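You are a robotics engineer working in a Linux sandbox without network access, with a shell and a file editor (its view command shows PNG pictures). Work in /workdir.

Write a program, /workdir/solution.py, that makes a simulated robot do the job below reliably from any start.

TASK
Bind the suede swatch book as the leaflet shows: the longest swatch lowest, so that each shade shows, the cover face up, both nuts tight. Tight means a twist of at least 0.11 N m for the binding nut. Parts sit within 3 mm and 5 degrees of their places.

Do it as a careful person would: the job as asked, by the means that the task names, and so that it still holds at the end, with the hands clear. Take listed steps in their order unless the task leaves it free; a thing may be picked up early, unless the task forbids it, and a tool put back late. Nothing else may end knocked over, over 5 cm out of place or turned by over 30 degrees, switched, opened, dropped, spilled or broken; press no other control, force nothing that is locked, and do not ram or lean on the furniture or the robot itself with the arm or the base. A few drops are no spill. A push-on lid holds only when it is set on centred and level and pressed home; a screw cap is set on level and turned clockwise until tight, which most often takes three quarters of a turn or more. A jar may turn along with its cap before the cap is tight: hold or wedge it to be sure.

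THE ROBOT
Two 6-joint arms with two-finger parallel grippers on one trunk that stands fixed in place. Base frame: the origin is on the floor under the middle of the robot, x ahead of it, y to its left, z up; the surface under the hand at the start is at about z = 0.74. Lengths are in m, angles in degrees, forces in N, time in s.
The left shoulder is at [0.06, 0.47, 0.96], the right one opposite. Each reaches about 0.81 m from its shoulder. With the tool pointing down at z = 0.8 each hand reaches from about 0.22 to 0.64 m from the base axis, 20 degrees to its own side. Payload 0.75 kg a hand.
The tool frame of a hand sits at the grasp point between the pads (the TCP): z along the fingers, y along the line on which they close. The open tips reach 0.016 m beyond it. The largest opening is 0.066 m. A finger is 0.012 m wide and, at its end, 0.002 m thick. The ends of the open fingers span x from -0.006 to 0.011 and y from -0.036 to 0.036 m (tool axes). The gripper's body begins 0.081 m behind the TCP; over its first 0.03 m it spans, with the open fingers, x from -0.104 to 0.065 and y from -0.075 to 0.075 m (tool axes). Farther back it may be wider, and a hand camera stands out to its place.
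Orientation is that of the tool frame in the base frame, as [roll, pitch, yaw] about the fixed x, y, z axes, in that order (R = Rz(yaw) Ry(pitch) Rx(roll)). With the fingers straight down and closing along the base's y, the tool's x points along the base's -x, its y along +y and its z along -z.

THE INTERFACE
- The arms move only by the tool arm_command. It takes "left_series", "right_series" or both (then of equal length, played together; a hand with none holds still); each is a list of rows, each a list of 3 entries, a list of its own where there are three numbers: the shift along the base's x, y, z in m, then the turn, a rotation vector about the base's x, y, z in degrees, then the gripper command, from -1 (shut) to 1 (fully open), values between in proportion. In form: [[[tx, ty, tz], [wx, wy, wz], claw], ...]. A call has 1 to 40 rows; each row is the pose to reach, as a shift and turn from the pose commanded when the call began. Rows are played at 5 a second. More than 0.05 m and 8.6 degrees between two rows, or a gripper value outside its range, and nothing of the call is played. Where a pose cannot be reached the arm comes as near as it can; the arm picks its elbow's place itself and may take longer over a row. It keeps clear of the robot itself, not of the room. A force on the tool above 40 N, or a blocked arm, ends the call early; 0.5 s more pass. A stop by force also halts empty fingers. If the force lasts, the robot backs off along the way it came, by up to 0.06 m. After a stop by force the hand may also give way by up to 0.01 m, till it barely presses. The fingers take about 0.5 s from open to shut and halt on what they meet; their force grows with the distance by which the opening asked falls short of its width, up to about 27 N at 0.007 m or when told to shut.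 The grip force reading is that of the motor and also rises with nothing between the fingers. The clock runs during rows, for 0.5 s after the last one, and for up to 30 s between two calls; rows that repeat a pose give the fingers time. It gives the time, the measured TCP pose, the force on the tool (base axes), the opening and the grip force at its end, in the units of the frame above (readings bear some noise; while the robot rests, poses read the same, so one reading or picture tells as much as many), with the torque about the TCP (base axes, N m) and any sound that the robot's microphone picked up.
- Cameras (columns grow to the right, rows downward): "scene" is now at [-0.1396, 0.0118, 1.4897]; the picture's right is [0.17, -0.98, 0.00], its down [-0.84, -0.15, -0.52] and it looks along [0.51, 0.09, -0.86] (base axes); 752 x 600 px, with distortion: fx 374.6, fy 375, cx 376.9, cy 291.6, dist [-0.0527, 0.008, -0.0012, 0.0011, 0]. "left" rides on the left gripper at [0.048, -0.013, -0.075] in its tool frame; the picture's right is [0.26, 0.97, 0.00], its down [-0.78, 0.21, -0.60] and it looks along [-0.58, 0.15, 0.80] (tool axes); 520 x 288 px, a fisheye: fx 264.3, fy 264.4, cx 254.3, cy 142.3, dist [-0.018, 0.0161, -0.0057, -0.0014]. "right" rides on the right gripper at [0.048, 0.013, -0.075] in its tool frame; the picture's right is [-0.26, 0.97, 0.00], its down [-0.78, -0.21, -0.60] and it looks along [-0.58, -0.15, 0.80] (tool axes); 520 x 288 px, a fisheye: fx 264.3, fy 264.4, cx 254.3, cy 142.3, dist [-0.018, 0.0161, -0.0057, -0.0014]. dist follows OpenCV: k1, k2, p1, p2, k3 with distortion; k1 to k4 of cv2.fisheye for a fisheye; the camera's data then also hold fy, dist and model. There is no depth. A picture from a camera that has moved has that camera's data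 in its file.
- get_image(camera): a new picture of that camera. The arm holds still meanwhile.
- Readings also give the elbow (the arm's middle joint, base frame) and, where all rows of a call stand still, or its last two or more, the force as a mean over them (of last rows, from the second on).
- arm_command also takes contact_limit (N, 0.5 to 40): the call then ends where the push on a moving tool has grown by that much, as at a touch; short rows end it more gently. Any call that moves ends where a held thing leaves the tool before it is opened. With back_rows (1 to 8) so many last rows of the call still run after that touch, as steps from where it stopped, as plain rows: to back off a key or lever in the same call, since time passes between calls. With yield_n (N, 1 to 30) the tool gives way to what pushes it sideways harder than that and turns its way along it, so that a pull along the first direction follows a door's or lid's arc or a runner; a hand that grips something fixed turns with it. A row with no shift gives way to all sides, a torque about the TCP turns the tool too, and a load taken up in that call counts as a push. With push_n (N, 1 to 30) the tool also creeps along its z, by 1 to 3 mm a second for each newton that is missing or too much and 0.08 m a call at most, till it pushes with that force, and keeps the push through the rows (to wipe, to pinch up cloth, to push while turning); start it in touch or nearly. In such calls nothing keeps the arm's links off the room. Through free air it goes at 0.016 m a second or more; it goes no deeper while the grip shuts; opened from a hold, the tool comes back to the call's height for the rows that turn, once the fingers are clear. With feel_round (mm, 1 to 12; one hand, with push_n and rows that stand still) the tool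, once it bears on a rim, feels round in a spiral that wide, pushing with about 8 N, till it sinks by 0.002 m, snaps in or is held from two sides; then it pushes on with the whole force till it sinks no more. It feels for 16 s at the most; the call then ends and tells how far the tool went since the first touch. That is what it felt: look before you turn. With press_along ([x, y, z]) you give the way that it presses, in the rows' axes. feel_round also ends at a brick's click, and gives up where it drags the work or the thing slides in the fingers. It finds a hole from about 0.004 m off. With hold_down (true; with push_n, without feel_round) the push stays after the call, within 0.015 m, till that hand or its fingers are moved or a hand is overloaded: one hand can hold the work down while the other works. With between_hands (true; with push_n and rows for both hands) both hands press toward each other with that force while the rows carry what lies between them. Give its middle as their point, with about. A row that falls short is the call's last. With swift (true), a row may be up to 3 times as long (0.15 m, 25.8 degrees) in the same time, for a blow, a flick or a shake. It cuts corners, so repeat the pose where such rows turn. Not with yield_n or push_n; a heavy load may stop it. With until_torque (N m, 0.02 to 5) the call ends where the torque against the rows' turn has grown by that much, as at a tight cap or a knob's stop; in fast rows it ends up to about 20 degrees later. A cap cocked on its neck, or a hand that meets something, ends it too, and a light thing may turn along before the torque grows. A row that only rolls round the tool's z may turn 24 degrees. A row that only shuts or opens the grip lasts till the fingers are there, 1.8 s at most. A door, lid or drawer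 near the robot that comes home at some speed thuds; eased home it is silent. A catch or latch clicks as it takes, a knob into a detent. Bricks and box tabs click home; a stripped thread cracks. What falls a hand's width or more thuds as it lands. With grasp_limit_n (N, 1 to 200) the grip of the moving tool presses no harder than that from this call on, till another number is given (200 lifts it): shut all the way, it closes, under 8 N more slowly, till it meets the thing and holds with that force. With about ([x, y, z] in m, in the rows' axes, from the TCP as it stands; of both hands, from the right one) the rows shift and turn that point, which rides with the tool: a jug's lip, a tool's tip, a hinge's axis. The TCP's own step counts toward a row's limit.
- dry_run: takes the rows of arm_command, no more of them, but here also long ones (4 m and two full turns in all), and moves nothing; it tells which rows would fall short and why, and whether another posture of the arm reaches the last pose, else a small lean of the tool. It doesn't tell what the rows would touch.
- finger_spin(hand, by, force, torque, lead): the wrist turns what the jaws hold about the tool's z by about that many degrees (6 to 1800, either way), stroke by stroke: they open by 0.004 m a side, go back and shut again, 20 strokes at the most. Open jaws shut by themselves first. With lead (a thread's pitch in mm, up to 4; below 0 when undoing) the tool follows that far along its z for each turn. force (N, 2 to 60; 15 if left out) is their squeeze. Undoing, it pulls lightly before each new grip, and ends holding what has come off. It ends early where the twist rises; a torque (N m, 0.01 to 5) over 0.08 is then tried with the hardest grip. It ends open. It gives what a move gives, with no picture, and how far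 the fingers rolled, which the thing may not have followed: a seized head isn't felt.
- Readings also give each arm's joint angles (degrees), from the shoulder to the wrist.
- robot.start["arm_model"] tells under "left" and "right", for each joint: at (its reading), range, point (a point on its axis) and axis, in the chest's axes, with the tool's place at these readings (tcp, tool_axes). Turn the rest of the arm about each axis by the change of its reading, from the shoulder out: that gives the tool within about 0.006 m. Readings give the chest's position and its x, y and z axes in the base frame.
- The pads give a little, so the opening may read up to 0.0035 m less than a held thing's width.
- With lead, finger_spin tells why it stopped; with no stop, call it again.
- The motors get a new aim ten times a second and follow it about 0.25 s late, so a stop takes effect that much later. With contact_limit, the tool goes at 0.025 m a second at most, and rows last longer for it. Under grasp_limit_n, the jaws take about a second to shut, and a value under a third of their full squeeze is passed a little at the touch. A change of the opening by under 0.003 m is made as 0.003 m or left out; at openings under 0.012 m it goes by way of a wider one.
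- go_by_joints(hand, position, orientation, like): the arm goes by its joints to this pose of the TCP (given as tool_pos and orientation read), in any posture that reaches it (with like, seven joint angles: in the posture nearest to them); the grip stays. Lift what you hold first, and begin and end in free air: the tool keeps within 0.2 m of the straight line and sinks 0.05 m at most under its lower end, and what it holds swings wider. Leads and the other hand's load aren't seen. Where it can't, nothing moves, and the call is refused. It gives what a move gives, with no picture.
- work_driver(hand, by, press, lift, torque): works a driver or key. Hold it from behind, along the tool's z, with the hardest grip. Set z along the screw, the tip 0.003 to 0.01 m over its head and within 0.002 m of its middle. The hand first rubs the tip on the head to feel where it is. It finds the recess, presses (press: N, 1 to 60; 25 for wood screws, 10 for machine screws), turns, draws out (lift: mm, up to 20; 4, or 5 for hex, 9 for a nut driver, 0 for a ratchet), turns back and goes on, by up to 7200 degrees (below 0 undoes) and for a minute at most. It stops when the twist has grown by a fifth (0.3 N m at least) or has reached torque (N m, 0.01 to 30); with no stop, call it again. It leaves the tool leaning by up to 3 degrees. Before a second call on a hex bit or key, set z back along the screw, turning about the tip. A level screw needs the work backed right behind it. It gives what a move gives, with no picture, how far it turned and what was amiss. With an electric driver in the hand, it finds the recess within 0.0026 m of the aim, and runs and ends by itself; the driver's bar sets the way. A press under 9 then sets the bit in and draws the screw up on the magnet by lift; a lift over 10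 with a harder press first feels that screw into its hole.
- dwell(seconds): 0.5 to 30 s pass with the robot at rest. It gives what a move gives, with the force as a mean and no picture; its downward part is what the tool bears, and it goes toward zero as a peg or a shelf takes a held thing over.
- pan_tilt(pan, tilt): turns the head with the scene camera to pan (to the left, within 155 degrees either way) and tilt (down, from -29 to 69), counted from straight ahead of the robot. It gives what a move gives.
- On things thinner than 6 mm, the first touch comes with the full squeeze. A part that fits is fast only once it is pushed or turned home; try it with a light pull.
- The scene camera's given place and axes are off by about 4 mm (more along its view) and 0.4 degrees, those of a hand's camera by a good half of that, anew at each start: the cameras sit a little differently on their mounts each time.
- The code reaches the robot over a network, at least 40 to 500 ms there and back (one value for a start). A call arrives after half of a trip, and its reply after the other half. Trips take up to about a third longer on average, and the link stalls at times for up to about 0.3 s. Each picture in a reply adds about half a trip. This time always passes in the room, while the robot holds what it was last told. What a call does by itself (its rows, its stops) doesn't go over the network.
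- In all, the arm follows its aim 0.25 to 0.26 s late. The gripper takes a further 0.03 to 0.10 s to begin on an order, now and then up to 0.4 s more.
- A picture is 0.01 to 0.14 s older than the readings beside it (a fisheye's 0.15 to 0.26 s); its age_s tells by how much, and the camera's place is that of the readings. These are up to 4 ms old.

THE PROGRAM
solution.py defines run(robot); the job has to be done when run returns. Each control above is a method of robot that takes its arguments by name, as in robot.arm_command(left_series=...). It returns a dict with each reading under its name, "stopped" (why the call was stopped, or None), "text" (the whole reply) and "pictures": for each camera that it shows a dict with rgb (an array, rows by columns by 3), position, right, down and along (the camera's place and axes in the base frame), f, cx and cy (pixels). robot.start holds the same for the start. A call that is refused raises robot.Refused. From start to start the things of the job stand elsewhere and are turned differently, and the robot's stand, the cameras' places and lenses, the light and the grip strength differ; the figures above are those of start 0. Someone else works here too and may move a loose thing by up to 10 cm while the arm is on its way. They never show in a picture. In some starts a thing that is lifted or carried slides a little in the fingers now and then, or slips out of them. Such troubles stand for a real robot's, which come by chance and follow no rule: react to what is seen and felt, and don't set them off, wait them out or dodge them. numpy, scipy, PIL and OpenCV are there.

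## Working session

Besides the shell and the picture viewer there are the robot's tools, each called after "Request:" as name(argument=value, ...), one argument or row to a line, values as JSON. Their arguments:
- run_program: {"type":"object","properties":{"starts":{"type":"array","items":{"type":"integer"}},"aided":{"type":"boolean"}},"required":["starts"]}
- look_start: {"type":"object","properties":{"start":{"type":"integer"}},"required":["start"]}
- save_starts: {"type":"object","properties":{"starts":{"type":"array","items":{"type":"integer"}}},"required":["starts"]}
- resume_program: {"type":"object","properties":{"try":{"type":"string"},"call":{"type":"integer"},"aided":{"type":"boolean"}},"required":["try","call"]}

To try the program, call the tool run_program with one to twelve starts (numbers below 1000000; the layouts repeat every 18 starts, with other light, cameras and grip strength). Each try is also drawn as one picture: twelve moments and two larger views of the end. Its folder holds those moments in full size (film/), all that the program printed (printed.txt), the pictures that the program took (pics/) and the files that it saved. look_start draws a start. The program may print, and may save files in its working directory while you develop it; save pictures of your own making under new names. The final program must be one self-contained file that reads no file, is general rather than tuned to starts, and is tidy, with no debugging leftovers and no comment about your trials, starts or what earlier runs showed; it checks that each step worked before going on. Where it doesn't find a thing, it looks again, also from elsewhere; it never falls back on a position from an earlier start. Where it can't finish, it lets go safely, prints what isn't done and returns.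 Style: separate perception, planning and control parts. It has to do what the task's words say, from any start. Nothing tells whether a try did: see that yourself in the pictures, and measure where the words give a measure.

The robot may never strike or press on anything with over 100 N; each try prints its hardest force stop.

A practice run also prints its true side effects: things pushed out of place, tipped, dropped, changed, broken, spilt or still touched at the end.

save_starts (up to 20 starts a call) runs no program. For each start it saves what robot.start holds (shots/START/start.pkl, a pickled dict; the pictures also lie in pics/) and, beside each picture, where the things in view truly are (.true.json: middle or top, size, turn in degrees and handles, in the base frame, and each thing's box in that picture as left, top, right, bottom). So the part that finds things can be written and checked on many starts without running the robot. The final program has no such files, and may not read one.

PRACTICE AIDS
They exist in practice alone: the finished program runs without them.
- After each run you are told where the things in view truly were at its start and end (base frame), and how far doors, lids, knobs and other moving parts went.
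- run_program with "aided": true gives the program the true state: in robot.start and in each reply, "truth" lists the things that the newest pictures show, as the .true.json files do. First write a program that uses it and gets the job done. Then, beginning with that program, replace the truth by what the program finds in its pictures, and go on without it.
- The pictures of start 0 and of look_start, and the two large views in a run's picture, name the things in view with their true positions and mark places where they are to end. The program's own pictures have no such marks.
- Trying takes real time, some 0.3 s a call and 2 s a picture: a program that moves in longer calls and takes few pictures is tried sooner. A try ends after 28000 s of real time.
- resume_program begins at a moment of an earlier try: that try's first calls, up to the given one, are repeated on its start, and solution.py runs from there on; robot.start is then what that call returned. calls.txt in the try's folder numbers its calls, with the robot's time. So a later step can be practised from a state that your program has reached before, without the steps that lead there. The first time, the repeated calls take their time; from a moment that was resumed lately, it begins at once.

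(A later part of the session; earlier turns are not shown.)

```bash
cd /workdir && cat src/d_shapes.py src/f_locate.py
```

```text
# ======================================================================================
# Perception: the shapes of the parts and of the fingers
# ======================================================================================

HOLE_X = (-0.023, 0.023)     # the holes and the posts, along a part's x
HOLE_RADIUS = 0.0035
POST_RADIUS = 0.003
POST_HEIGHT = 0.0458
NUT_RADIUS = 0.0096
NUT_HEIGHT = 0.012
BRASS = (0.62, 0.47, 0.16)
LEAFLET_SIZE = (0.42, 0.29)
LEAFLET_LEAN = 0.31          # how far back it lies for each unit of height
LEFT_EDGE, RIGHT_EDGE, HEAD_EDGE, TAIL_EDGE, FIRST, SECOND = range(6)      # the last two: holes or posts


class Flat:
    """A flat part. Its frame lies on its top face, midway between the holes, with x toward the tail.

    Its colour is given relative to the bare mat's; rest is the height at which it is laid out.
    """

    def __init__(self, name, length, colour, rest=MAT_Z + 0.0157, width=0.045, thick=0.0035, head=0.037, bevel=0.0):
        self.name, self.length, self.colour = name, length, np.array(colour, float)
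        self.rest, self.width, self.thick, self.bevel = rest, width, thick, bevel
        self.head, self.tail, self.middle = -head, length - head, length / 2 - head

    def reversed(self, frame):
        """The frame that the part would have on the same spot, with its ends exchanged."""
        return frame @ flat_pose(2 * self.middle, 0, 0, np.pi)

    def apart(self, first, second):
        """How far apart the part's corners are in two frames, whichever way round it lies."""
        corners = apply(first, self.corners())
        return min(np.linalg.norm(apply(end, self.corners()) - corners, axis=1).max() for end in (second, self.reversed(second)))

    def corners(self):
        return np.array([[x, y, 0] for x, y in ((self.head, self.width / 2), (self.tail, self.width / 2),
                                               (self.tail, -self.width / 2), (self.head, -self.width / 2))])

    def sides(self, eye):
        a, b, c, d = self.corners()
        rows = np.vstack([stroke(a, b, (0, 1, 0), LEFT_EDGE), stroke(d, c, (0, -1, 0), RIGHT_EDGE),
                          stroke(a, d, (-1, 0, 0), HEAD_EDGE, 2), stroke(b, c, (1, 0, 0), TAIL_EDGE, 2)])
        return self._with_walls(rows, eye)

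    def fixings(self, eye):
        angles = np.arange(16) * np.pi / 8
        return self._with_walls(np.vstack([arc((x, 0, 0), HOLE_RADIUS, angles, FIRST + n, hole=True)
                                           for n, x in enumerate(HOLE_X)]), eye)

    def _with_walls(self, rows, eye):
        """Where a wall shows, the outline is its lower rim, and is less sure."""
        facing = ((eye - rows[:, :3]) * rows[:, 6:9]).sum(1) / eye[2]
        rows[:, :3] -= self.bevel * rows[:, 6:9] * (facing <= 0.1)[:, None]
        rows[facing > 0.1 * bool(self.bevel), 2] -= self.thick
        rows[facing > 0.1, 9] *= 0.3
        return rows

    def outline(self, eye):
        return np.vstack([self.sides(eye), self.fixings(eye)])


class Board(Flat):
    """The flat part that has posts where the others have holes."""

    def fixings(self, eye):
        return np.vstack([post_outline(post, POST_HEIGHT - self.thick, eye) for post in (0, 1)])


BOARD = Board('back board', 0.180, (0.31, 0.32, 0.34), rest=MAT_Z, thick=0.005)
SWATCHES = [Flat('brown swatch', 0.176, (0.51, 0.39, 0.33)), Flat('red swatch', 0.164, (0.74, 0.37, 0.37)),
            Flat('orange swatch', 0.152, (0.83, 0.52, 0.29)), Flat('beige swatch', 0.140, (0.99, 0.90, 0.77)),
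            Flat('green swatch', 0.128, (0.43, 0.53, 0.39)), Flat('blue swatch', 0.116, (0.32, 0.39, 0.57)),
            Flat('grey swatch', 0.104, (0.73, 0.74, 0.77))]
COVER = Flat('front cover', 0.092, (0.28, 0.28, 0.31))
TITLE_X = COVER.tail - 0.009
PLATE = Flat('binding plate', 0.068, BRASS, rest=MAT_Z + 0.015, width=0.020, thick=0.004, head=0.034, bevel=0.0005)
PILE = [BOARD] + SWATCHES + [COVER, PLATE]       # the book, from the bottom up
NUT = SimpleNamespace(name='nut', width=2 * NUT_RADIUS)


def top_of(part):
    """The height of a part's top face in the book. The book's frame is the board's, but down on the mat."""
    return sum(lower.thick for lower in PILE[:PILE.index(part) + 1])


def post_outline(post, height, eye):
    """Post 0 or 1, in the frame of a part above which it stands this high."""
    return np.vstack([cylinder(eye, (HOLE_X[post], 0), POST_RADIUS, height - 0.001, 0.003, FIRST + post),
                      arc((HOLE_X[post], 0, height), POST_RADIUS - 0.001, np.arange(12) * np.pi / 6, FIRST + post)])


def book_outline(top, posts):
    """The outline of the book and of its bare posts, in the frame of the part that lies uppermost."""
    def outline(eye):
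        rows = [top.sides(eye)] + [post_outline(post, POST_HEIGHT - top_of(top), eye) for post in posts]
        if top is PLATE:
            rows.append(COVER.sides(eye + [0, 0, PLATE.thick]))
            rows[-1][:, 2] -= PLATE.thick
        return np.vstack(rows)
    return outline


def leaflet_outline(eye):
    """The leaflet, in a frame at the middle of its foot with x to the back."""
    (wide, high), back = LEAFLET_SIZE, LEAFLET_SIZE[1] * LEAFLET_LEAN
    a, b, c, d = (0, wide / 2, 0), (back, wide / 2, high), (back, -wide / 2, high), (0, -wide / 2, 0)
    return np.vstack([stroke(a, b, (0, 1, 0), 0, 1, 0.012), stroke(b, c, (0, 0, 1), 1, 1, 0.012),
                      stroke(d, c, (0, -1, 0), 2, 1, 0.012)])


def nut_outline(eye):
    """A nut, in a frame at the middle of its underside."""
    toward = np.arctan2(eye[1], eye[0])
    half = np.arccos(min(1.0, NUT_RADIUS / np.hypot(eye[0], eye[1])))
    dome = arc((0, 0, NUT_HEIGHT - 0.002), NUT_RADIUS - 0.0004, toward + np.linspace(half, 2 * np.pi - half, 24), 0)
    return np.vstack([dome, arc((0, 0, 0), NUT_RADIUS, toward + np.linspace(-half, half, int(14 * half)), 1)])


def finger_corners(opening, side):
    """A fingertip's two corners, and a point up each of the edges that run from them, in the tool's frame."""
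    corners = np.array([[0.0097, 0.0002, 0.0169], [-0.0003, -0.0001, 0.0162],
                        [0.0152, 0.0133, -0.0117], [-0.0130, 0.0033, -0.0199]])
    return (corners + [0, opening / 2, 0]) * [1, side, 1]


def fingers_outline(opening):
    rows = []
    for side in (-1, 1):
        near, far, outer, back = finger_corners(opening, side)
        rows += [stroke(near, far, (0, 0, 1), side + 1, 2, 0.001), stroke(far, back, (-1, 0, 0), side + 1),
                 stroke(near, outer, (0.5, 0.5 * side, 0.7), side + 1)]
    return np.vstack(rows)


def hide_fingers(view, tool, opening):
    reach = np.linspace(0, 1, 10)[:, None]
    for side in (-1, 1):
        near, far, outer, back = finger_corners(opening, side)
        rim = np.vstack([near + 2.6 * (outer - near) * reach[::-1], far + 2.4 * (back - far) * reach])
        pixels = view.pixels(apply(tool, rim))
        wide = pixels[0] + 600 * (pixels[0] - pixels[1]) / np.linalg.norm(pixels[0] - pixels[1])
        shape = np.vstack([pixels, pixels[-1] + [0, 600], wide]).round().astype(np.int32)
        cv2.fillPoly(view.hidden, [shape], 255)
        cv2.polylines(view.hidden, [shape], True, 255, 3)
    view.fingers = view.hidden.copy()


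def hide_load(view, part, frame):
    if part is NUT:
        rim = nut_outline(apply(inverse(frame), view.pose[:3, 3]))[:, :3]
    else:
        corners = part.corners()
        rim = np.vstack([np.linspace(a, b, 12) for a, b in zip(corners, np.roll(corners, -1, 0))])
    shape = view.pixels(apply(frame, rim)).round().astype(np.int32)
    cv2.fillPoly(view.hidden, [shape], 255)
    cv2.polylines(view.hidden, [shape], True, 255, 7)


# ======================================================================================
# Perception: exact poses from a hand's camera
# ======================================================================================

LYING = (0.01, 0.01, 0.0005, 0.004, 0.004, 0.1)      # how far a fit may move a thing that lies level
ANY_WAY = (0.004, 0.003, 0.004, 0.06, 0.12, 0.06)    # one that may be tilted
ASLANT = (0.004, 0.004, 0.004, 0.15, 0.1, 0.06)      # and one that has fallen


def supported(fit, *demands):
    """Whether each demand, a least support and then its groups, is met."""
    return all(fit.support(*groups) >= least for least, *groups in demands)


def shows_flat(fit):
    """Both long edges have to show, and the holes or an end."""
    return (supported(fit, (0.3, LEFT_EDGE), (0.3, RIGHT_EDGE), (0.45, LEFT_EDGE, RIGHT_EDGE))
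            and (supported(fit, (0.25, FIRST, SECOND)) or supported(fit, (0.6, HEAD_EDGE, TAIL_EDGE))))


def find_flat(view, part, guess, reach):
    """A loose flat part within reach of guess, or None."""
    if reach:
        middle = shift(part.middle)
        steps = steps_within(reach, reach, yaw=0.1, pitch=max(0.0015, reach / 12))
        guess = likeliest([view], part.outline, guess, middle @ steps @ inverse(middle))
    for spread in (LYING, ANY_WAY):
        fit = Fit([view], part.outline, guess, spread, (7, 5, 4, 3, 2, 2))
        if shows_flat(fit) and (not reach or supported(fit, (0.12, FIRST, SECOND))):
            return fit.frame
    return None


def find_astray(surveys, part, guess):
    """A flat part near guess that may lie at any height and aslant, from surveys of unlike sides; or None."""
    random, middle = np.random.default_rng(0), shift(part.middle)
    frames = levelled(guess @ middle, MAT_Z + 0.022)[None]
    for scale, off in zip(0.7 ** np.arange(9), np.repeat([0.006, 0.004, 0.002], 3)):
        steps = random.normal(size=(4000, 6)) * [0.015, 0.015, 0.014, 0.2, 0.2, 0.15] * scale
        frames = frames[random.integers(len(frames), size=4000)] @ pose(Rotation.from_rotvec(steps[:, 3:]).as_matrix(), steps[:, :3])
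        merits = np.mean([survey.merit(part, end, off=off) for survey in surveys
                          for end in (frames @ inverse(middle), part.reversed(frames @ inverse(middle)))], 0)
        frames = frames[np.argsort(-merits)[:40]]
    views = [survey.view for survey in surveys]
    frame = Fit(views, part.sides, frames[0] @ inverse(middle), ASLANT).frame
    frame = max(frame, part.reversed(frame), key=lambda end: sum(survey.marks(part, end) for survey in surveys))
    fit = Fit(views, part.outline, frame, ASLANT, (4, 3, 2, 2))
    return fit.frame if merits.max() > 0.25 and shows_flat(fit) else None


def with_load(view):
    """The view with what the fingers hold no longer counted as being in the way."""
    view = copy.copy(view)
    view.hidden = view.fingers
    return view


def find_held(view, part, guess):
    """The flat part between the fingers, which may have slid or nodded there; or None."""
    view = with_load(view)
    fit = Fit([view], part.outline, guess, ANY_WAY)
    if not (shows_flat(fit) and fit.support(FIRST, SECOND) > 0.45):
        guess = likeliest([view], part.outline, guess, steps_within(0.015, 0, 0.003, nod=0.35), 2)
        fit = max(fit, Fit([view], part.outline, guess, ANY_WAY), key=lambda one: np.nan_to_num(one.support()))
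    return fit.frame if shows_flat(fit) else None


def find_book(views, top, guess, reach, posts=(0, 1)):
    """The book's frame when the given part lies uppermost and the given posts are bare, or None."""
    outline, guess = book_outline(top, posts), guess @ shift(z=top_of(top))
    steps = steps_within(reach, reach, yaw=min(0.12, 12 * reach), pitch=max(0.001, reach / 12))
    fit = Fit(views, outline, likeliest(views, outline, guess, steps), LYING, (5, 4, 3, 2, 2))
    ends = (0.35, HEAD_EDGE, TAIL_EDGE) if top is PLATE else (0.27, FIRST, SECOND)
    if not (supported(fit, (0.35, LEFT_EDGE, RIGHT_EDGE), ends, *((0.15, FIRST + post) for post in posts))
            or supported(fit, (0.5, FIRST), (0.5, SECOND))):
        return None
    return levelled(fit.frame @ shift(z=(POST_HEIGHT - top_of(top)) / 2), MAT_Z)


def lies_in_book(view, part, book):
    """Whether a part that has been let go on the posts lies level and right down."""
    seat = book @ shift(z=top_of(part))
    fit = Fit([view], part.sides, seat, (0.001, 0.001, 0.003, 0.01, 0.05, 0.02))
    heights = apply(inverse(seat) @ fit.frame, lattice_of(HOLE_X, [0], [0]))[:, 2]
    return supported(fit, (0.3, LEFT_EDGE, RIGHT_EDGE)) and heights.max() < 0.004


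def find_nut(view, guess, reach):
    """A nut that stands at the height of guess, or None."""
    view = with_load(view)
    if reach:
        guess = likeliest([view], nut_outline, guess, steps_within(reach, reach, pitch=max(0.001, reach / 20)))
    fit = Fit([view], nut_outline, guess, (0.004, 0.004, 0.0002, 0.003, 0.003, 1e-4))
    return fit.frame if supported(fit, (0.3, 0), (0.42, 0, 1), (0.2, 1)) else None


def find_nut_on_post(views, tip):
    """The nut on the post whose tip is given, from views of unlike sides; or None."""
    guess = likeliest(views, nut_outline, tip @ shift(z=-0.005), steps_within(0.001, 0.001, 0.004, pitch=0.0005), 1.5)
    fit = Fit(views, nut_outline, guess, (0.0005, 0.0005, 0.001, 0.003, 0.003, 1e-4), (3, 2, 2))
    return shift(*fit.frame[:3, 3]) if supported(fit, (0.4, 0), (0.4, 0, 1)) else None
```

```bash
cd /workdir && cat src/k_arm.py src/m_hands.py
```

```text
# ======================================================================================
# Control: one arm
# ======================================================================================

class Setback(Exception):
    """A step didn't work out, but the job may go on after a fresh look."""


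class Arm:
    """Moves one arm in the world frame, allowing for the sag and the friction of its joints."""

    OPENING = 0.066
    FINE = [1, 3, 4, 5]      # shoulder and wrist: the joints that make short moves well
    STIFFNESS = np.array([43, 265, 227, 10, 37, 10.4])       # N m for each radian that a joint trails its aim

    def __init__(self, robot, side, lattice):
        self.robot, self.side, self.lattice = robot, side, lattice
        start = robot.start
        self.kin = Kinematics(start['arm_model'][side], np.array(start['chest position']))
        self.read(start)
        self.calibration = Calibration(self.kin, inverse(self.kin.forward(self.joints)) @ self._picture().pose)
        self.extra_sag, self.extra_play = np.zeros(6), np.zeros(6)
        self.aim = self.joints + self._lag(self.joints, 0)
        self.aim_known = False
        self.claw = 1.0
        self.held = None         # or a thing and its frame in the tool's
        self.last_view = None
        self.shunned = []        # postures in which something went wrong
        self.partner = None      # the other arm

    # ---- state

    def read(self, reply):
        self.reply = reply
        joints = self.kin.from_readings(reply[self.side + '_joint angles'])
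        read = pose(Rotation.from_euler('xyz', reply[self.side + '_orientation'], degrees=True).as_matrix(),
                    reply[self.side + '_tool_pos'])
        self.joints = self._refined(joints, read, np.eye(4))
        self.width = reply[self.side + '_grip_width']
        self.force = np.array(reply[self.side + '_wrist_force'])
        self.torque = np.array(reply[self.side + '_wrist_torque'])

    def _refined(self, joints, read, mount):
        model = self.kin.forward(joints) @ mount
        weighted = self.kin.jacobian(joints, model[:3, 3]).T * np.repeat([50.0, 1.0], 3)
        normal = weighted @ self.kin.jacobian(joints, model[:3, 3]) + 0.5 * np.eye(6)
        return joints + np.linalg.solve(normal, weighted @ gap(read, model))

    @property
    def tool(self):
        return self.calibration.tool(self.joints)

    def grips(self, part):
        return self.claw == -1 and abs(self.width - part.width) < 0.005

    def _lag(self, joints, heading):
        """How far the aim has to lie beyond joints that move the given ways (-1, 0 or 1)."""
        tool, _, points = self.kin.chain(joints)
        lever = -self.kin.jacobian(joints, (tool[:3, 3] + points[3]) / 2)[2]
        sag = np.array([0.02, 0.31, -0.46, 0, -0.04, 0]) - np.array([0, 3.17, 0, 5.25, 3.46, 0]) * lever
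        play = np.array([0.33, 0.11, 0.36, 0.11, 0.03, 0.26]) + np.array([0, 1.25, 0, 1.34, 1.28, 0]) * np.abs(lever)
        return np.radians(sag + play * heading) + self.extra_sag + self.extra_play * heading

    # ---- commands

    def _lose_aims(self):
        """A move that is cut short leaves both arms aiming at about where they are."""
        for arm in (self, self.partner):
            arm.read(self.reply)
            arm.aim, arm.aim_known = arm.joints + arm._lag(arm.joints, 0), False

    def _play(self, aims, **options):
        """Plays joint aims as rows of the tool."""
        for first in range(0, len(aims), 40):
            origin = self.kin.forward(self.aim)
            steps = [gap(self.kin.forward(aim), origin) for aim in aims[first:first + 40]]
            rows = [[step[:3].tolist(), np.degrees(step[3:]).tolist(), self.claw] for step in steps]
            try:
                self.read(self.robot.arm_command(**{self.side + '_series': rows}, **options))
            except self.robot.Refused as refusal:
                raise Setback('a move of the %s arm was refused: %s' % (self.side, refusal))
            self.aim = aims[first:first + 40][-1]
            trouble = self.reply['stopped'] or next((key for key in self.reply if 'out of reach' in key), None)
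            if trouble:
                self._lose_aims()
                raise Setback('the %s arm did not finish its move: %s' % (self.side, trouble))

    def jump(self, joints):
        """Goes through free air by an absolute command, after which the aim is known exactly; if the robot will."""
        aim = joints + self._lag(joints, 0)
        tool = self.kin.forward(aim)
        orientation = Rotation.from_matrix(tool[:3, :3]).as_euler('xyz', degrees=True)
        try:
            self.read(self.robot.go_by_joints(hand=self.side, position=tool[:3, 3].tolist(),
                                              orientation=orientation.tolist(), like=self.kin.to_readings(aim)))
        except self.robot.Refused:
            return
        self.aim, self.aim_known = aim, True
        if self.reply['stopped']:
            self._lose_aims()

    def follow(self, path, learn=False, **options):
        """Takes the joints through the readings in path, one a row."""
        before, aims, last = self.joints, [], self.joints
        for joints in path:
            heading = np.clip((joints - last) / np.radians(0.03), -1, 1)
            aims.append(joints + self._lag(joints, heading))
            last = joints
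        self._play(aims + aims[-1:], **options)
        if learn:
            slid = (np.abs(heading) == 1) & ((self.joints - before) * heading > np.radians(0.1))
            surprise = slid * np.clip(path[-1] - self.joints, -0.006, 0.006)
            self.extra_sag += 0.15 * surprise
            self.extra_play += 0.15 * surprise * heading

    def _spaced(self, at, step, angle):
        """Joints at(s) for s up to 1, close enough for rows of the given length and turn."""
        tools = [self.kin.forward(at(s)) for s in np.linspace(0, 1, 13)]
        moves = np.array([gap(b, a) for a, b in zip(tools, tools[1:])])
        count = 12 * max(np.linalg.norm(moves[:, :3], axis=1).max() / step,
                         np.linalg.norm(moves[:, 3:], axis=1).max() / np.radians(angle))
        count = int(np.ceil(max(count, 2)))
        return [at((i + 1) / count) for i in range(count)]

    def line(self, target, step=0.012, **options):
        """Moves the tool along a straight line."""
        start = self.tool
        way = gap(target, start)
        path = self._spaced(lambda s: self.calibration.joints(nudged(start, way * s)), step, 3)
        if np.abs(np.diff([self.joints] + path, axis=0)).max() > 0.5 or self.kin.margin(path[-1]) < -0.1:
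            raise Setback('the %s arm cannot go straight there' % self.side)
        self.follow(path, **options)

    def sweep(self, way, step=0.03):
        """Moves briskly along a way that is given by evenly spaced joints."""
        marks = np.linspace(0, 1, len(way))
        self.follow(self._spaced(lambda s: np.array([np.interp(s, marks, joint) for joint in way.T]), step, 6))

    def glide(self, target, point, step=0.0015, learn=True):
        """Brings point, a frame that rides on the tool, to the target's place and yaw; its tilt is left free."""
        joints, calibration = self.joints.copy(), self.calibration
        start = self.tool @ point
        way = gap(target, start)
        count = max(3, int(np.ceil(np.linalg.norm(way[:3]) / step)))
        path = []
        for row in range(1, count + 1):
            goal = nudged(start, way * row / count)
            for _ in range(2):
                slopes = calibration.jacobian(joints, point)[np.ix_([0, 1, 2, 5], self.FINE)]
                joints[self.FINE] += np.linalg.solve(slopes, gap(goal, calibration.tool(joints) @ point)[[0, 1, 2, 5]])
            path.append(joints.copy())
        self.follow(path, learn)

    def jaws(self, width, force=None):
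        self.claw = float(np.clip(2 * width / self.OPENING - 1, -1, 1))
        options = {} if force is None else {'grasp_limit_n': force}
        self._play([self.aim] * 2, **options)

    def relax(self):
        """Takes the load off the joints, so that the hand stays put when it lets go."""
        self._play([self.joints + self._lag(self.joints, 0)] * 2)

    def bear_down(self, force):
        """Presses the fingertips straight down on what they touch."""
        lever = -self.kin.jacobian(self.joints, apply(self.kin.forward(self.joints), TIP))[2]
        rest = self.joints + self._lag(self.joints, 0)
        self._play([rest + share * force * lever / self.STIFFNESS for share in (0.3, 0.6, 1, 1)])

    def roll(self, angle, point=None):
        """Turns the last joint; below zero, that is clockwise for a hand that points down.

        If point, a frame that rides on the tool, is given, the shoulder and the wrist keep it in its place.
        """
        count = int(np.ceil(abs(angle) / np.radians(18 if point is None else 6)))
        aims, steadying = [self.aim], self.FINE[:3]
        for _ in range(count):
            aim = aims[-1] + [0, 0, 0, 0, 0, angle / count]
            if point is not None:
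                before, after = ((self.kin.forward(joints) @ point)[:3, 3] for joints in (aims[-1], aim))
                aim[steadying] += np.linalg.solve(self.kin.jacobian(aim, after)[:3, steadying], before - after)
            aims.append(aim)
        self._play(aims[1:] + aims[-1:])

    def wiggle(self, angle):
        """Rolls the hand to and fro."""
        self._play([self.aim + [0, 0, 0, 0, 0, way * angle] for way in (1, 1, -1, -1, 1, 1, -1, -1, 0, 0)])

    @property
    def twist(self):
        """The clockwise torque of the last joint, with its own friction."""
        return self.torque[2]

    # ---- sight

    def _picture(self):
        return View(self.robot.get_image(camera=self.side)['pictures'][self.side])

    def look(self):
        """A picture from the hand, placed in the world frame; a fix on the grid improves the calibration."""
        view = self._picture()
        self.joints = self._refined(self.joints, view.pose, self.calibration.read_mount)
        view.pose = self.calibration.camera(self.joints)
        hide_fingers(view, self.tool, self.width)
        if self.held:
            hide_load(view, self.held[0], self.tool @ self.held[1])
        found = grid_fix(view, loose=len(self.calibration.fixes) < 3)
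        camera = found and self.lattice.place(*found, view.pose, self.calibration)
        if camera is not None:
            self.calibration.add(self.joints, camera, found[1])
            view.pose, view.fixed = self.calibration.camera(self.joints), True
        self.last_view = view
        return view

    def measure_mount(self, views):
        """Finds where the camera sits on the hand from the outline of the open fingers."""
        calibration, outline = self.calibration, fingers_outline(self.width)
        views = [copy.copy(view) for view in views]
        for view in views:
            view.pose, view.hidden = calibration.read_mount, 0 * view.hidden
        guess = likeliest(views[-1:], lambda eye: outline, np.eye(4), steps_within(0.009, 0.006, 0.0105, pitch=0.0015), 3)
        fit = Fit(views, lambda eye: outline, guess, [0.005] * 3 + [0.002] * 3)
        if min(fit.support(0), fit.support(2)) < 0.5:
            return False
        calibration.mean[6:9] = gap(inverse(fit.frame) @ calibration.read_mount, calibration.read_mount)[:3]
        calibration.spread[6:9] = 0.0004
        return True


# ======================================================================================
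# Control: getting about, looking round, and what is done with any part
# ======================================================================================

EDGE_GRIP, FIRM_GRIP, HARDEST_GRIP = 14, 25, 200         # N


def needed(found, what):
    if found is None:
        raise Setback(what)
    return found


def raised(tool, height=CARRY_Z):
    return shift(z=max(0.0, height - apply(tool, TIP)[2])) @ tool


class Hands:
    """Both arms at the bench. One works at a time, while the other waits out of the way."""

    def __init__(self, robot):
        self.robot, self.bench = robot, Bench()
        lattice = Lattice()
        self.arms = [Arm(robot, side, lattice) for side in ('left', 'right')]
        self.head_error = np.eye(4)
        self.working = self.holding = None
        for arm, partner in (self.arms, self.arms[::-1]):
            arm.partner = partner
        for arm in self.arms:
            arm.jump(arm.kin.solve(self._rest_pose(arm)))

    # ---- getting about

    @staticmethod
    def _rest_pose(arm):
        return hand_pose(*(arm.kin.shoulder + [0.18, 0, 0.075]), np.pi)

    def rise(self, arm):
        """Straight up to where the hand can travel."""
        goal = raised(arm.tool)
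        if goal[2, 3] > arm.tool[2, 3] + 0.006:
            arm.line(goal, 0.008)
        if not arm.aim_known:
            arm.jump(arm.joints)

    def _park_working(self):
        if self.working:
            self.travel(self.working, self._rest_pose(self.working))
            self.working = None

    def park(self):
        """Takes both arms out of the way, the one that holds the book last."""
        self._park_working()
        if self.holding:
            self.working, self.holding, self.bench.holder = self.holding, None, []
            self.working.relax()
            self._park_working()

    def travel(self, arm, tool):
        if self.working is not arm:
            self._park_working()
            self.working = arm
        self.rise(arm)
        arm.sweep(needed(best_way(self.bench, arm, raised(tool)), 'there is no way for the %s arm' % arm.side))

    def lower(self, arm, target, point, heights):
        """Lets a frame that rides on the tool down onto the target by stages; gives what it still lacks."""
        for height in heights:
            arm.glide(shift(z=height) @ target, point)
        return gap(shift(z=heights[-1]) @ target, arm.tool @ point)

    # ---- looking round

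    def calibrate(self, arm):
        """Looks at the mat's grid in several postures, and at the fingers, to learn the arm's errors."""
        side = np.sign(arm.kin.shoulder[1])
        middle, views, mounted = 0.075 + 0.095 * side, [], False
        for across in (0.0, 0.06 * side, 0.12 * side):
            for x, z, yaw, lean in ((0.36, 0.865, 180, 0), (0.4, 0.845, -90, 25), (0.4, 0.845, 90, -10), (0.36, 0.845, 180, -15)):
                self.travel(arm, hand_pose(x, middle + across, z, np.radians(yaw * side), np.radians(lean)))
                views.append(arm.look())
                mounted = mounted or (len(views) >= 3 and arm.measure_mount(views[-3:]))
                if mounted and len(arm.calibration.fixes) >= 4:
                    return
        raise Setback('the %s arm could not be calibrated' % arm.side)

    def surveys(self):
        """Wide pictures of the bench, one after another: by the head, then by each hand from above."""
        self.park()
        for pan, tilt in ((10, 52), (-10, 50), (30, 50)):
            self.robot.pan_tilt(pan=pan, tilt=tilt)
            view = View(self.robot.get_image(camera='scene')['pictures']['scene'])
            view.pose = self.head_error @ view.pose
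            yield Survey(view, self.bench.leaflet)
        for arm in self.arms:
            for across in (0.25, 0.45):
                y = arm.kin.shoulder[1] - across * np.sign(arm.kin.shoulder[1])
                self.travel(arm, hand_pose(0.36, y, 0.97, np.pi))
                yield Survey(arm.look(), self.bench.leaflet)

    def close_views(self, place):
        """Two pictures of a place by an open hand, from unlike sides."""
        arm, tools = best_viewpoints(self.bench, self.arms, place)
        arm.jaws(Arm.OPENING)
        views = []
        for tool in tools:
            self.travel(arm, tool)
            views.append(arm.look())
        return views

    def sight_book(self, views, reach):
        bench = self.bench
        book = find_book(views, bench.top, bench.book, reach, bench.bare_posts)
        bench.book = needed(book, 'the book is not where it was')

    # ---- what a hand holds

    def check_held(self, arm, guess=None):
        """Sees how the thing lies in the fingers by now."""
        part, frame = arm.held
        view, guess = arm.look(), arm.tool @ frame if guess is None else guess
        if not arm.grips(part):
            raise Setback('the %s is not in the hand' % part.name)
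        guess = shift(*-apply(inverse(arm.tool), guess[:3, 3])[1] * arm.tool[:3, 1]) @ guess
        frame = find_nut(view, guess, 0.003) if part is NUT else find_held(view, part, guess)
        arm.held = part, inverse(arm.tool) @ needed(frame, 'the %s is askew in the hand' % part.name)
        return arm.held[1]

    def grasp(self, arm, part, frame, force):
        """Shuts the fingers on a thing that lies between them, makes sure of it and lifts it clear."""
        arm.held = part, inverse(arm.tool) @ frame
        arm.jaws(0, force)
        try:
            self.check_held(arm, frame)
        except Setback:
            self.let_go(arm, part)
            raise
        arm.line(shift(z=0.012) @ arm.tool, 0.003)

    def let_go(self, arm, part):
        arm.relax()
        arm.jaws(part.width + SPARE)
        arm.held = None

    def loosen(self):
        """Opens the working hand, unless it carries something."""
        arm = self.working
        if arm and not (arm.held and arm.grips(arm.held[0])):
            if arm.held and arm.held[0] in self.bench.unbound:
                self.bench.note(arm.held[0], levelled(arm.tool @ arm.held[1], arm.held[0].rest))
            arm.held = None
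            arm.relax()
            arm.jaws(max(arm.width, NUT.width + SPARE))

    def lay_down(self, arm, goal):
        """Sets the thing in the hand down in the given frame."""
        part, frame = arm.held
        self.travel(arm, goal @ inverse(frame))
        arm.line(shift(z=0.018) @ goal @ inverse(frame), 0.006)
        try:
            frame = self.check_held(arm)
        except Setback:
            if not arm.grips(part):
                raise
        lowest = apply(goal @ inverse(frame), finger_points(arm.width))[:, 2].min()
        self.lower(arm, shift(z=max(0.0, MAT_Z - lowest)) @ goal, frame, (0.008, 0.003, 0))
        self.let_go(arm, part)
        self.bench.note(part, goal)
        self.rise(arm)
```

```bash
cd /workdir && cat src/n_flats.py src/o_nuts.py
```

```text
# ======================================================================================
# Control: flat parts
# ======================================================================================

PAST_THREADS = 0.0125        # so far below the posts' tips, a part can no longer catch where their threads end


class FlatWork:
    def __init__(self, hands):
        self.hands, self.bench = hands, hands.bench

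    def take(self, arm, part, frame, grasp):
        tip = shift(*apply(grasp, TIP))
        arm.jaws(part.width + SPARE)
        self.hands.travel(arm, frame @ grasp)
        frame = needed(find_flat(arm.look(), part, frame, 0.018), 'the %s is not where it was' % part.name)
        for _ in range(3):
            arm.line(shift(z=0.018) @ frame @ grasp, 0.006)
            frame = needed(find_flat(arm.look(), part, frame, 0), 'the %s has moved' % part.name)
            miss = self.hands.lower(arm, frame @ tip, inverse(grasp) @ tip, (0.009, 0.004, 0))
            if np.linalg.norm(miss[:2]) < 0.003 and -0.0015 < miss[2] < 0.002:
                break
        else:
            raise Setback('the fingers do not get down beside the %s' % part.name)
        self.hands.grasp(arm, part, frame, EDGE_GRIP)
        self.bench.loose.pop(part, None)

    def _off_tips(self, arm):
        """Where the lower rims of the held part's holes are, as seen from the posts' tips."""
        part, frame = arm.held
        holes = apply(inverse(self.bench.book) @ arm.tool @ frame, lattice_of(HOLE_X, [0], [-part.thick]))
        return holes - lattice_of(HOLE_X, [0], [POST_HEIGHT])

    def _work_down(self, arm, depth, along=0.0):
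        """Takes the held part so far down the posts, wiggling it where it catches; says whether it got there."""
        def lacking():
            return self._off_tips(arm)[:, 2] + depth
        part, frame = arm.held
        arm.glide(self.bench.book @ shift(along, 0, POST_HEIGHT + part.thick - depth), frame, 0.002, learn=False)
        for angle in (2, 3):
            if lacking().mean() > 0.002:
                arm.wiggle(np.radians(angle))
        self.hands.check_held(arm)
        return lacking().mean() < 0.003 and lacking().max() < max(0.003, depth / 3)

    def _enter_posts(self, arm):
        """Lowers the part in the hand onto the posts; says whether they have gone into its holes."""
        part, frame = arm.held
        tips = self.bench.book @ shift(z=POST_HEIGHT + part.thick)
        arm.line(shift(z=0.02) @ tips @ inverse(frame), 0.008)
        frame = self.hands.check_held(arm)
        for attempt in range(5):
            if attempt or tilt_of(arm.tool @ frame) > np.radians(2):
                arm.line(shift(z=0.02) @ tips @ inverse(frame), 0.005)
            self.hands.lower(arm, tips, frame, (0.011, 0.006, 0.003))
            if np.linalg.norm(self._off_tips(arm)[:, :2], axis=1).max() < 0.001 + 0.0001 * attempt:
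                break
        return self._work_down(arm, 0.0055)

    def _slide_down(self, arm):
        """Takes a part that is on the posts as far down as the fingers can follow; says whether it got there."""
        part, frame = arm.held
        overhang = -min(0.0, apply(inverse(frame), finger_points(arm.width))[:, 2].min() + part.thick)
        depth = max(PAST_THREADS, POST_HEIGHT - top_of(part) + part.thick - overhang - 0.0005)
        stages = (PAST_THREADS, depth) if depth > PAST_THREADS + 0.004 else (depth,)
        return all(any(self._work_down(arm, stage, along) for along in (0, -0.0015, 0.0015)) for stage in stages)

    def put_on_posts(self, arm):
        bench, (part, _) = self.bench, arm.held
        for _ in range(4):
            over_posts = bench.book @ shift(z=POST_HEIGHT + part.thick) @ inverse(arm.held[1])
            self.hands.travel(arm, side_viewpoint(bench, arm, over_posts))
            self.hands.sight_book([arm.look()], 0.012)
            if self._enter_posts(arm) and self._slide_down(arm):
                break
        else:
            raise Setback('the %s does not go onto the posts' % part.name)
        self.hands.let_go(arm, part)
        bench.loose[part] = bench.book @ shift(z=top_of(part))
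        self.hands.rise(arm)
        view = arm.look()
        book = find_book([view], part, bench.book, 0.008)
        if book is None or not lies_in_book(view, part, book):
            raise Setback('the %s is not seen in the book' % part.name)
        bench.add_to_book(part, book)


# ======================================================================================
# Control: nuts
# ======================================================================================

PITCH = 0.001
NUT_SEAT = top_of(PLATE) + 0.0007        # the height in the book at which a nut begins to clamp
ENOUGH_TWIST = 0.18                      # N m; the 0.11 asked for, and a margin for the noise of the reading
RUNNING_GRIP = pose(UPRIGHT, (0, 0, 0.0195))             # a nut in the tool's frame: on the wrist's axis,
WRENCHING_GRIP = pose(UPRIGHT, (0.0045, 0, 0.0178))      # or deep in the middle of the pads


class NutWork:
    def __init__(self, hands):
        self.hands, self.bench = hands, hands.bench

    def hold_book(self, hold):
        """Presses shut fingers on the swatches' tails, so that the book can't turn along with a nut."""
        arm, tool, tip = hold.holder, self.bench.book @ hold.pose, shift(*TIP)
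        arm.jaws(0, FIRM_GRIP)
        self.hands.travel(arm, tool)
        arm.line(shift(z=0.02) @ tool, 0.006)
        arm.look()
        self.hands.lower(arm, tool @ tip, tip, (0.01, 0.004, 0))
        arm.bear_down(10)
        self.hands.working, self.hands.holding = None, arm
        self.bench.holder = arm_blocks(arm, arm.tool)
        self._check_hold(hold, arm.reply)

    def _check_hold(self, hold, reply):
        hold.holder.read(reply)
        miss = apply(self.bench.book @ hold.pose, TIP) - apply(hold.holder.tool, TIP)
        if np.linalg.norm(miss[:2]) > 0.015 or not -0.004 < miss[2] < 0.008:
            raise Setback('the %s hand does not rest on the book' % hold.holder.side)

    def take(self, arm, nut, grasp):
        arm.jaws(NUT.width + SPARE)
        self.hands.travel(arm, nut @ grasp)
        frame = needed(find_nut(arm.look(), nut, 0.018), 'the nut is not where it was')
        for _ in range(4):
            arm.line(shift(z=0.018) @ frame @ grasp, 0.006)
            frame = needed(find_nut(arm.look(), frame, 0), 'the nut has moved')
            miss = self.hands.lower(arm, frame, inverse(grasp), (0.009, 0.004, 0))
            along, across = np.abs(miss[:3] @ arm.tool[:3, :2])
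            if along < 0.0015 and across < 0.003 and abs(miss[2]) < 0.002:
                break
        else:
            raise Setback('the fingers do not get down beside the nut')
        arm.relax()
        self.hands.grasp(arm, NUT, frame, FIRM_GRIP)
        self.bench.nuts = [other for other in self.bench.nuts if other is not nut]

    def _enter_post(self, hold, post):
        """Lowers the nut in the hand onto a post; says whether that has gone into its bore."""
        arm = hold.turner
        tip = at_roll(arm, self.bench.post_tip(post), arm.held[1], hold.first)
        for attempt in range(5):
            arm.line(shift(z=0.02) @ tip @ inverse(arm.held[1]), 0.006)
            nut = self.hands.check_held(arm) if attempt == 0 else arm.held[1]
            if np.linalg.norm(self.hands.lower(arm, tip, nut, (0.011, 0.006, 0.002))[:2]) < 0.0008 + 0.0001 * attempt:
                arm.glide(shift(z=-0.003) @ tip, nut, learn=False)
                if (arm.tool @ nut)[2, 3] < tip[2, 3] - 0.0013:
                    return True
        return False

    def start_on_post(self, hold, post):
        """Sets the nut in the hand on a post and gives it its first stroke."""
        arm, bench = hold.turner, self.bench
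        for _ in range(2):
            over_post = at_roll(arm, bench.post_tip(post), arm.held[1], hold.first) @ inverse(arm.held[1])
            self.hands.travel(arm, side_viewpoint(bench, arm, over_post))
            self.hands.sight_book([arm.look()], 0.016)
            if self._enter_post(hold, post):
                break
        else:
            raise Setback('the nut does not go onto the post')
        bench.capped[post], arm.held = POST_HEIGHT - 0.0025, None
        arm.bear_down(7)
        arm.roll(hold.last - arm.aim[5])
        self.hands.let_go(arm, NUT)

    def return_to_post(self, hold, post):
        """Brings the open hand over a nut that is on its post already."""
        arm = hold.turner
        arm.jaws(NUT.width + SPARE)
        tool = at_roll(arm, self.bench.post_tip(post), RUNNING_GRIP, hold.first) @ inverse(RUNNING_GRIP)
        self.hands.travel(arm, tool)
        self.hands.sight_book([arm.look()], 0.016)

    def _wind_back(self, hold, post, nut):
        """Lifts the open hand, rolls it back for a new stroke, and sees on the way how far the nut has got."""
        arm, views = hold.turner, []
        arm.line(shift(z=0.008) @ at_roll(arm, nut, RUNNING_GRIP, arm.joints[5]) @ inverse(RUNNING_GRIP), 0.003)
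        for roll in (max(hold.last, hold.first - np.pi), hold.first):
            arm.roll(roll - arm.aim[5])
            views.append(arm.look())
        self.hands.sight_book(views, 0.008)
        self._check_hold(hold, arm.reply)
        nut = needed(find_nut_on_post(views, self.bench.post_tip(post)), 'the nut is not seen on its post')
        self.bench.capped[post] = nut[2, 3] - MAT_Z
        return nut

    @staticmethod
    def _grip(arm, nut, point, force):
        goal = nut @ pose(about(2, yaw_of(arm.tool @ point)))
        arm.glide(shift(z=0.003) @ goal, point)
        for _ in range(5):
            arm.glide(goal, point, learn=False)
            if np.abs(gap(goal, arm.tool @ point)[:3]).max() < 0.001:
                break
        arm.relax()
        arm.jaws(0, force)
        if not arm.grips(NUT):
            raise Setback('the fingers have missed the nut')

    def _wrench(self, hold, nut, idle):
        """One stroke with the hardest grip, in short steps. Gives the greatest twist that two steps running had."""
        arm, twists, strained = hold.turner, [0.0, 0.0], 0
        for _ in range(3):
            arm.roll(np.radians(-3))
            idle.append(arm.twist)
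        self._grip(arm, nut, WRENCHING_GRIP, HARDEST_GRIP)
        while arm.aim[5] > hold.last and strained < 18 and np.mean(twists[-2:]) < ENOUGH_TWIST:
            arm.roll(np.radians(-5 if strained or twists[-1] > 0.05 else -10), WRENCHING_GRIP)
            twists.append(arm.twist - np.median(idle))
            strained += bool(strained or np.mean(twists[-2:]) > 0.09)
        return np.convolve(twists, [0.5, 0.5], 'valid').max()

    def tighten(self, hold, post):
        """Runs the nut on a post down, stroke by stroke, until it's tight."""
        arm, idle, twist = hold.turner, [], 0.0
        advance = PITCH * (hold.first - hold.last) / (2 * np.pi)
        nut = shift(*(self.bench.book @ shift(HOLE_X[post], 0, self.bench.capped[post]))[:3, 3])
        for _ in range(int(0.011 / advance)):
            nut = self._wind_back(hold, post, nut)
            left = self.bench.capped[post] - NUT_SEAT
            if twist >= ENOUGH_TWIST and left < 0.0015:
                return
            if left > advance + 0.0005:
                self._grip(arm, nut, RUNNING_GRIP, FIRM_GRIP)
                arm.bear_down(7 if left > 0.004 else 3)
                arm.roll(hold.last - arm.aim[5])
            else:
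                twist = self._wrench(hold, nut, idle)
            self.hands.let_go(arm, NUT)
        raise Setback('the nut does not get tight')
```

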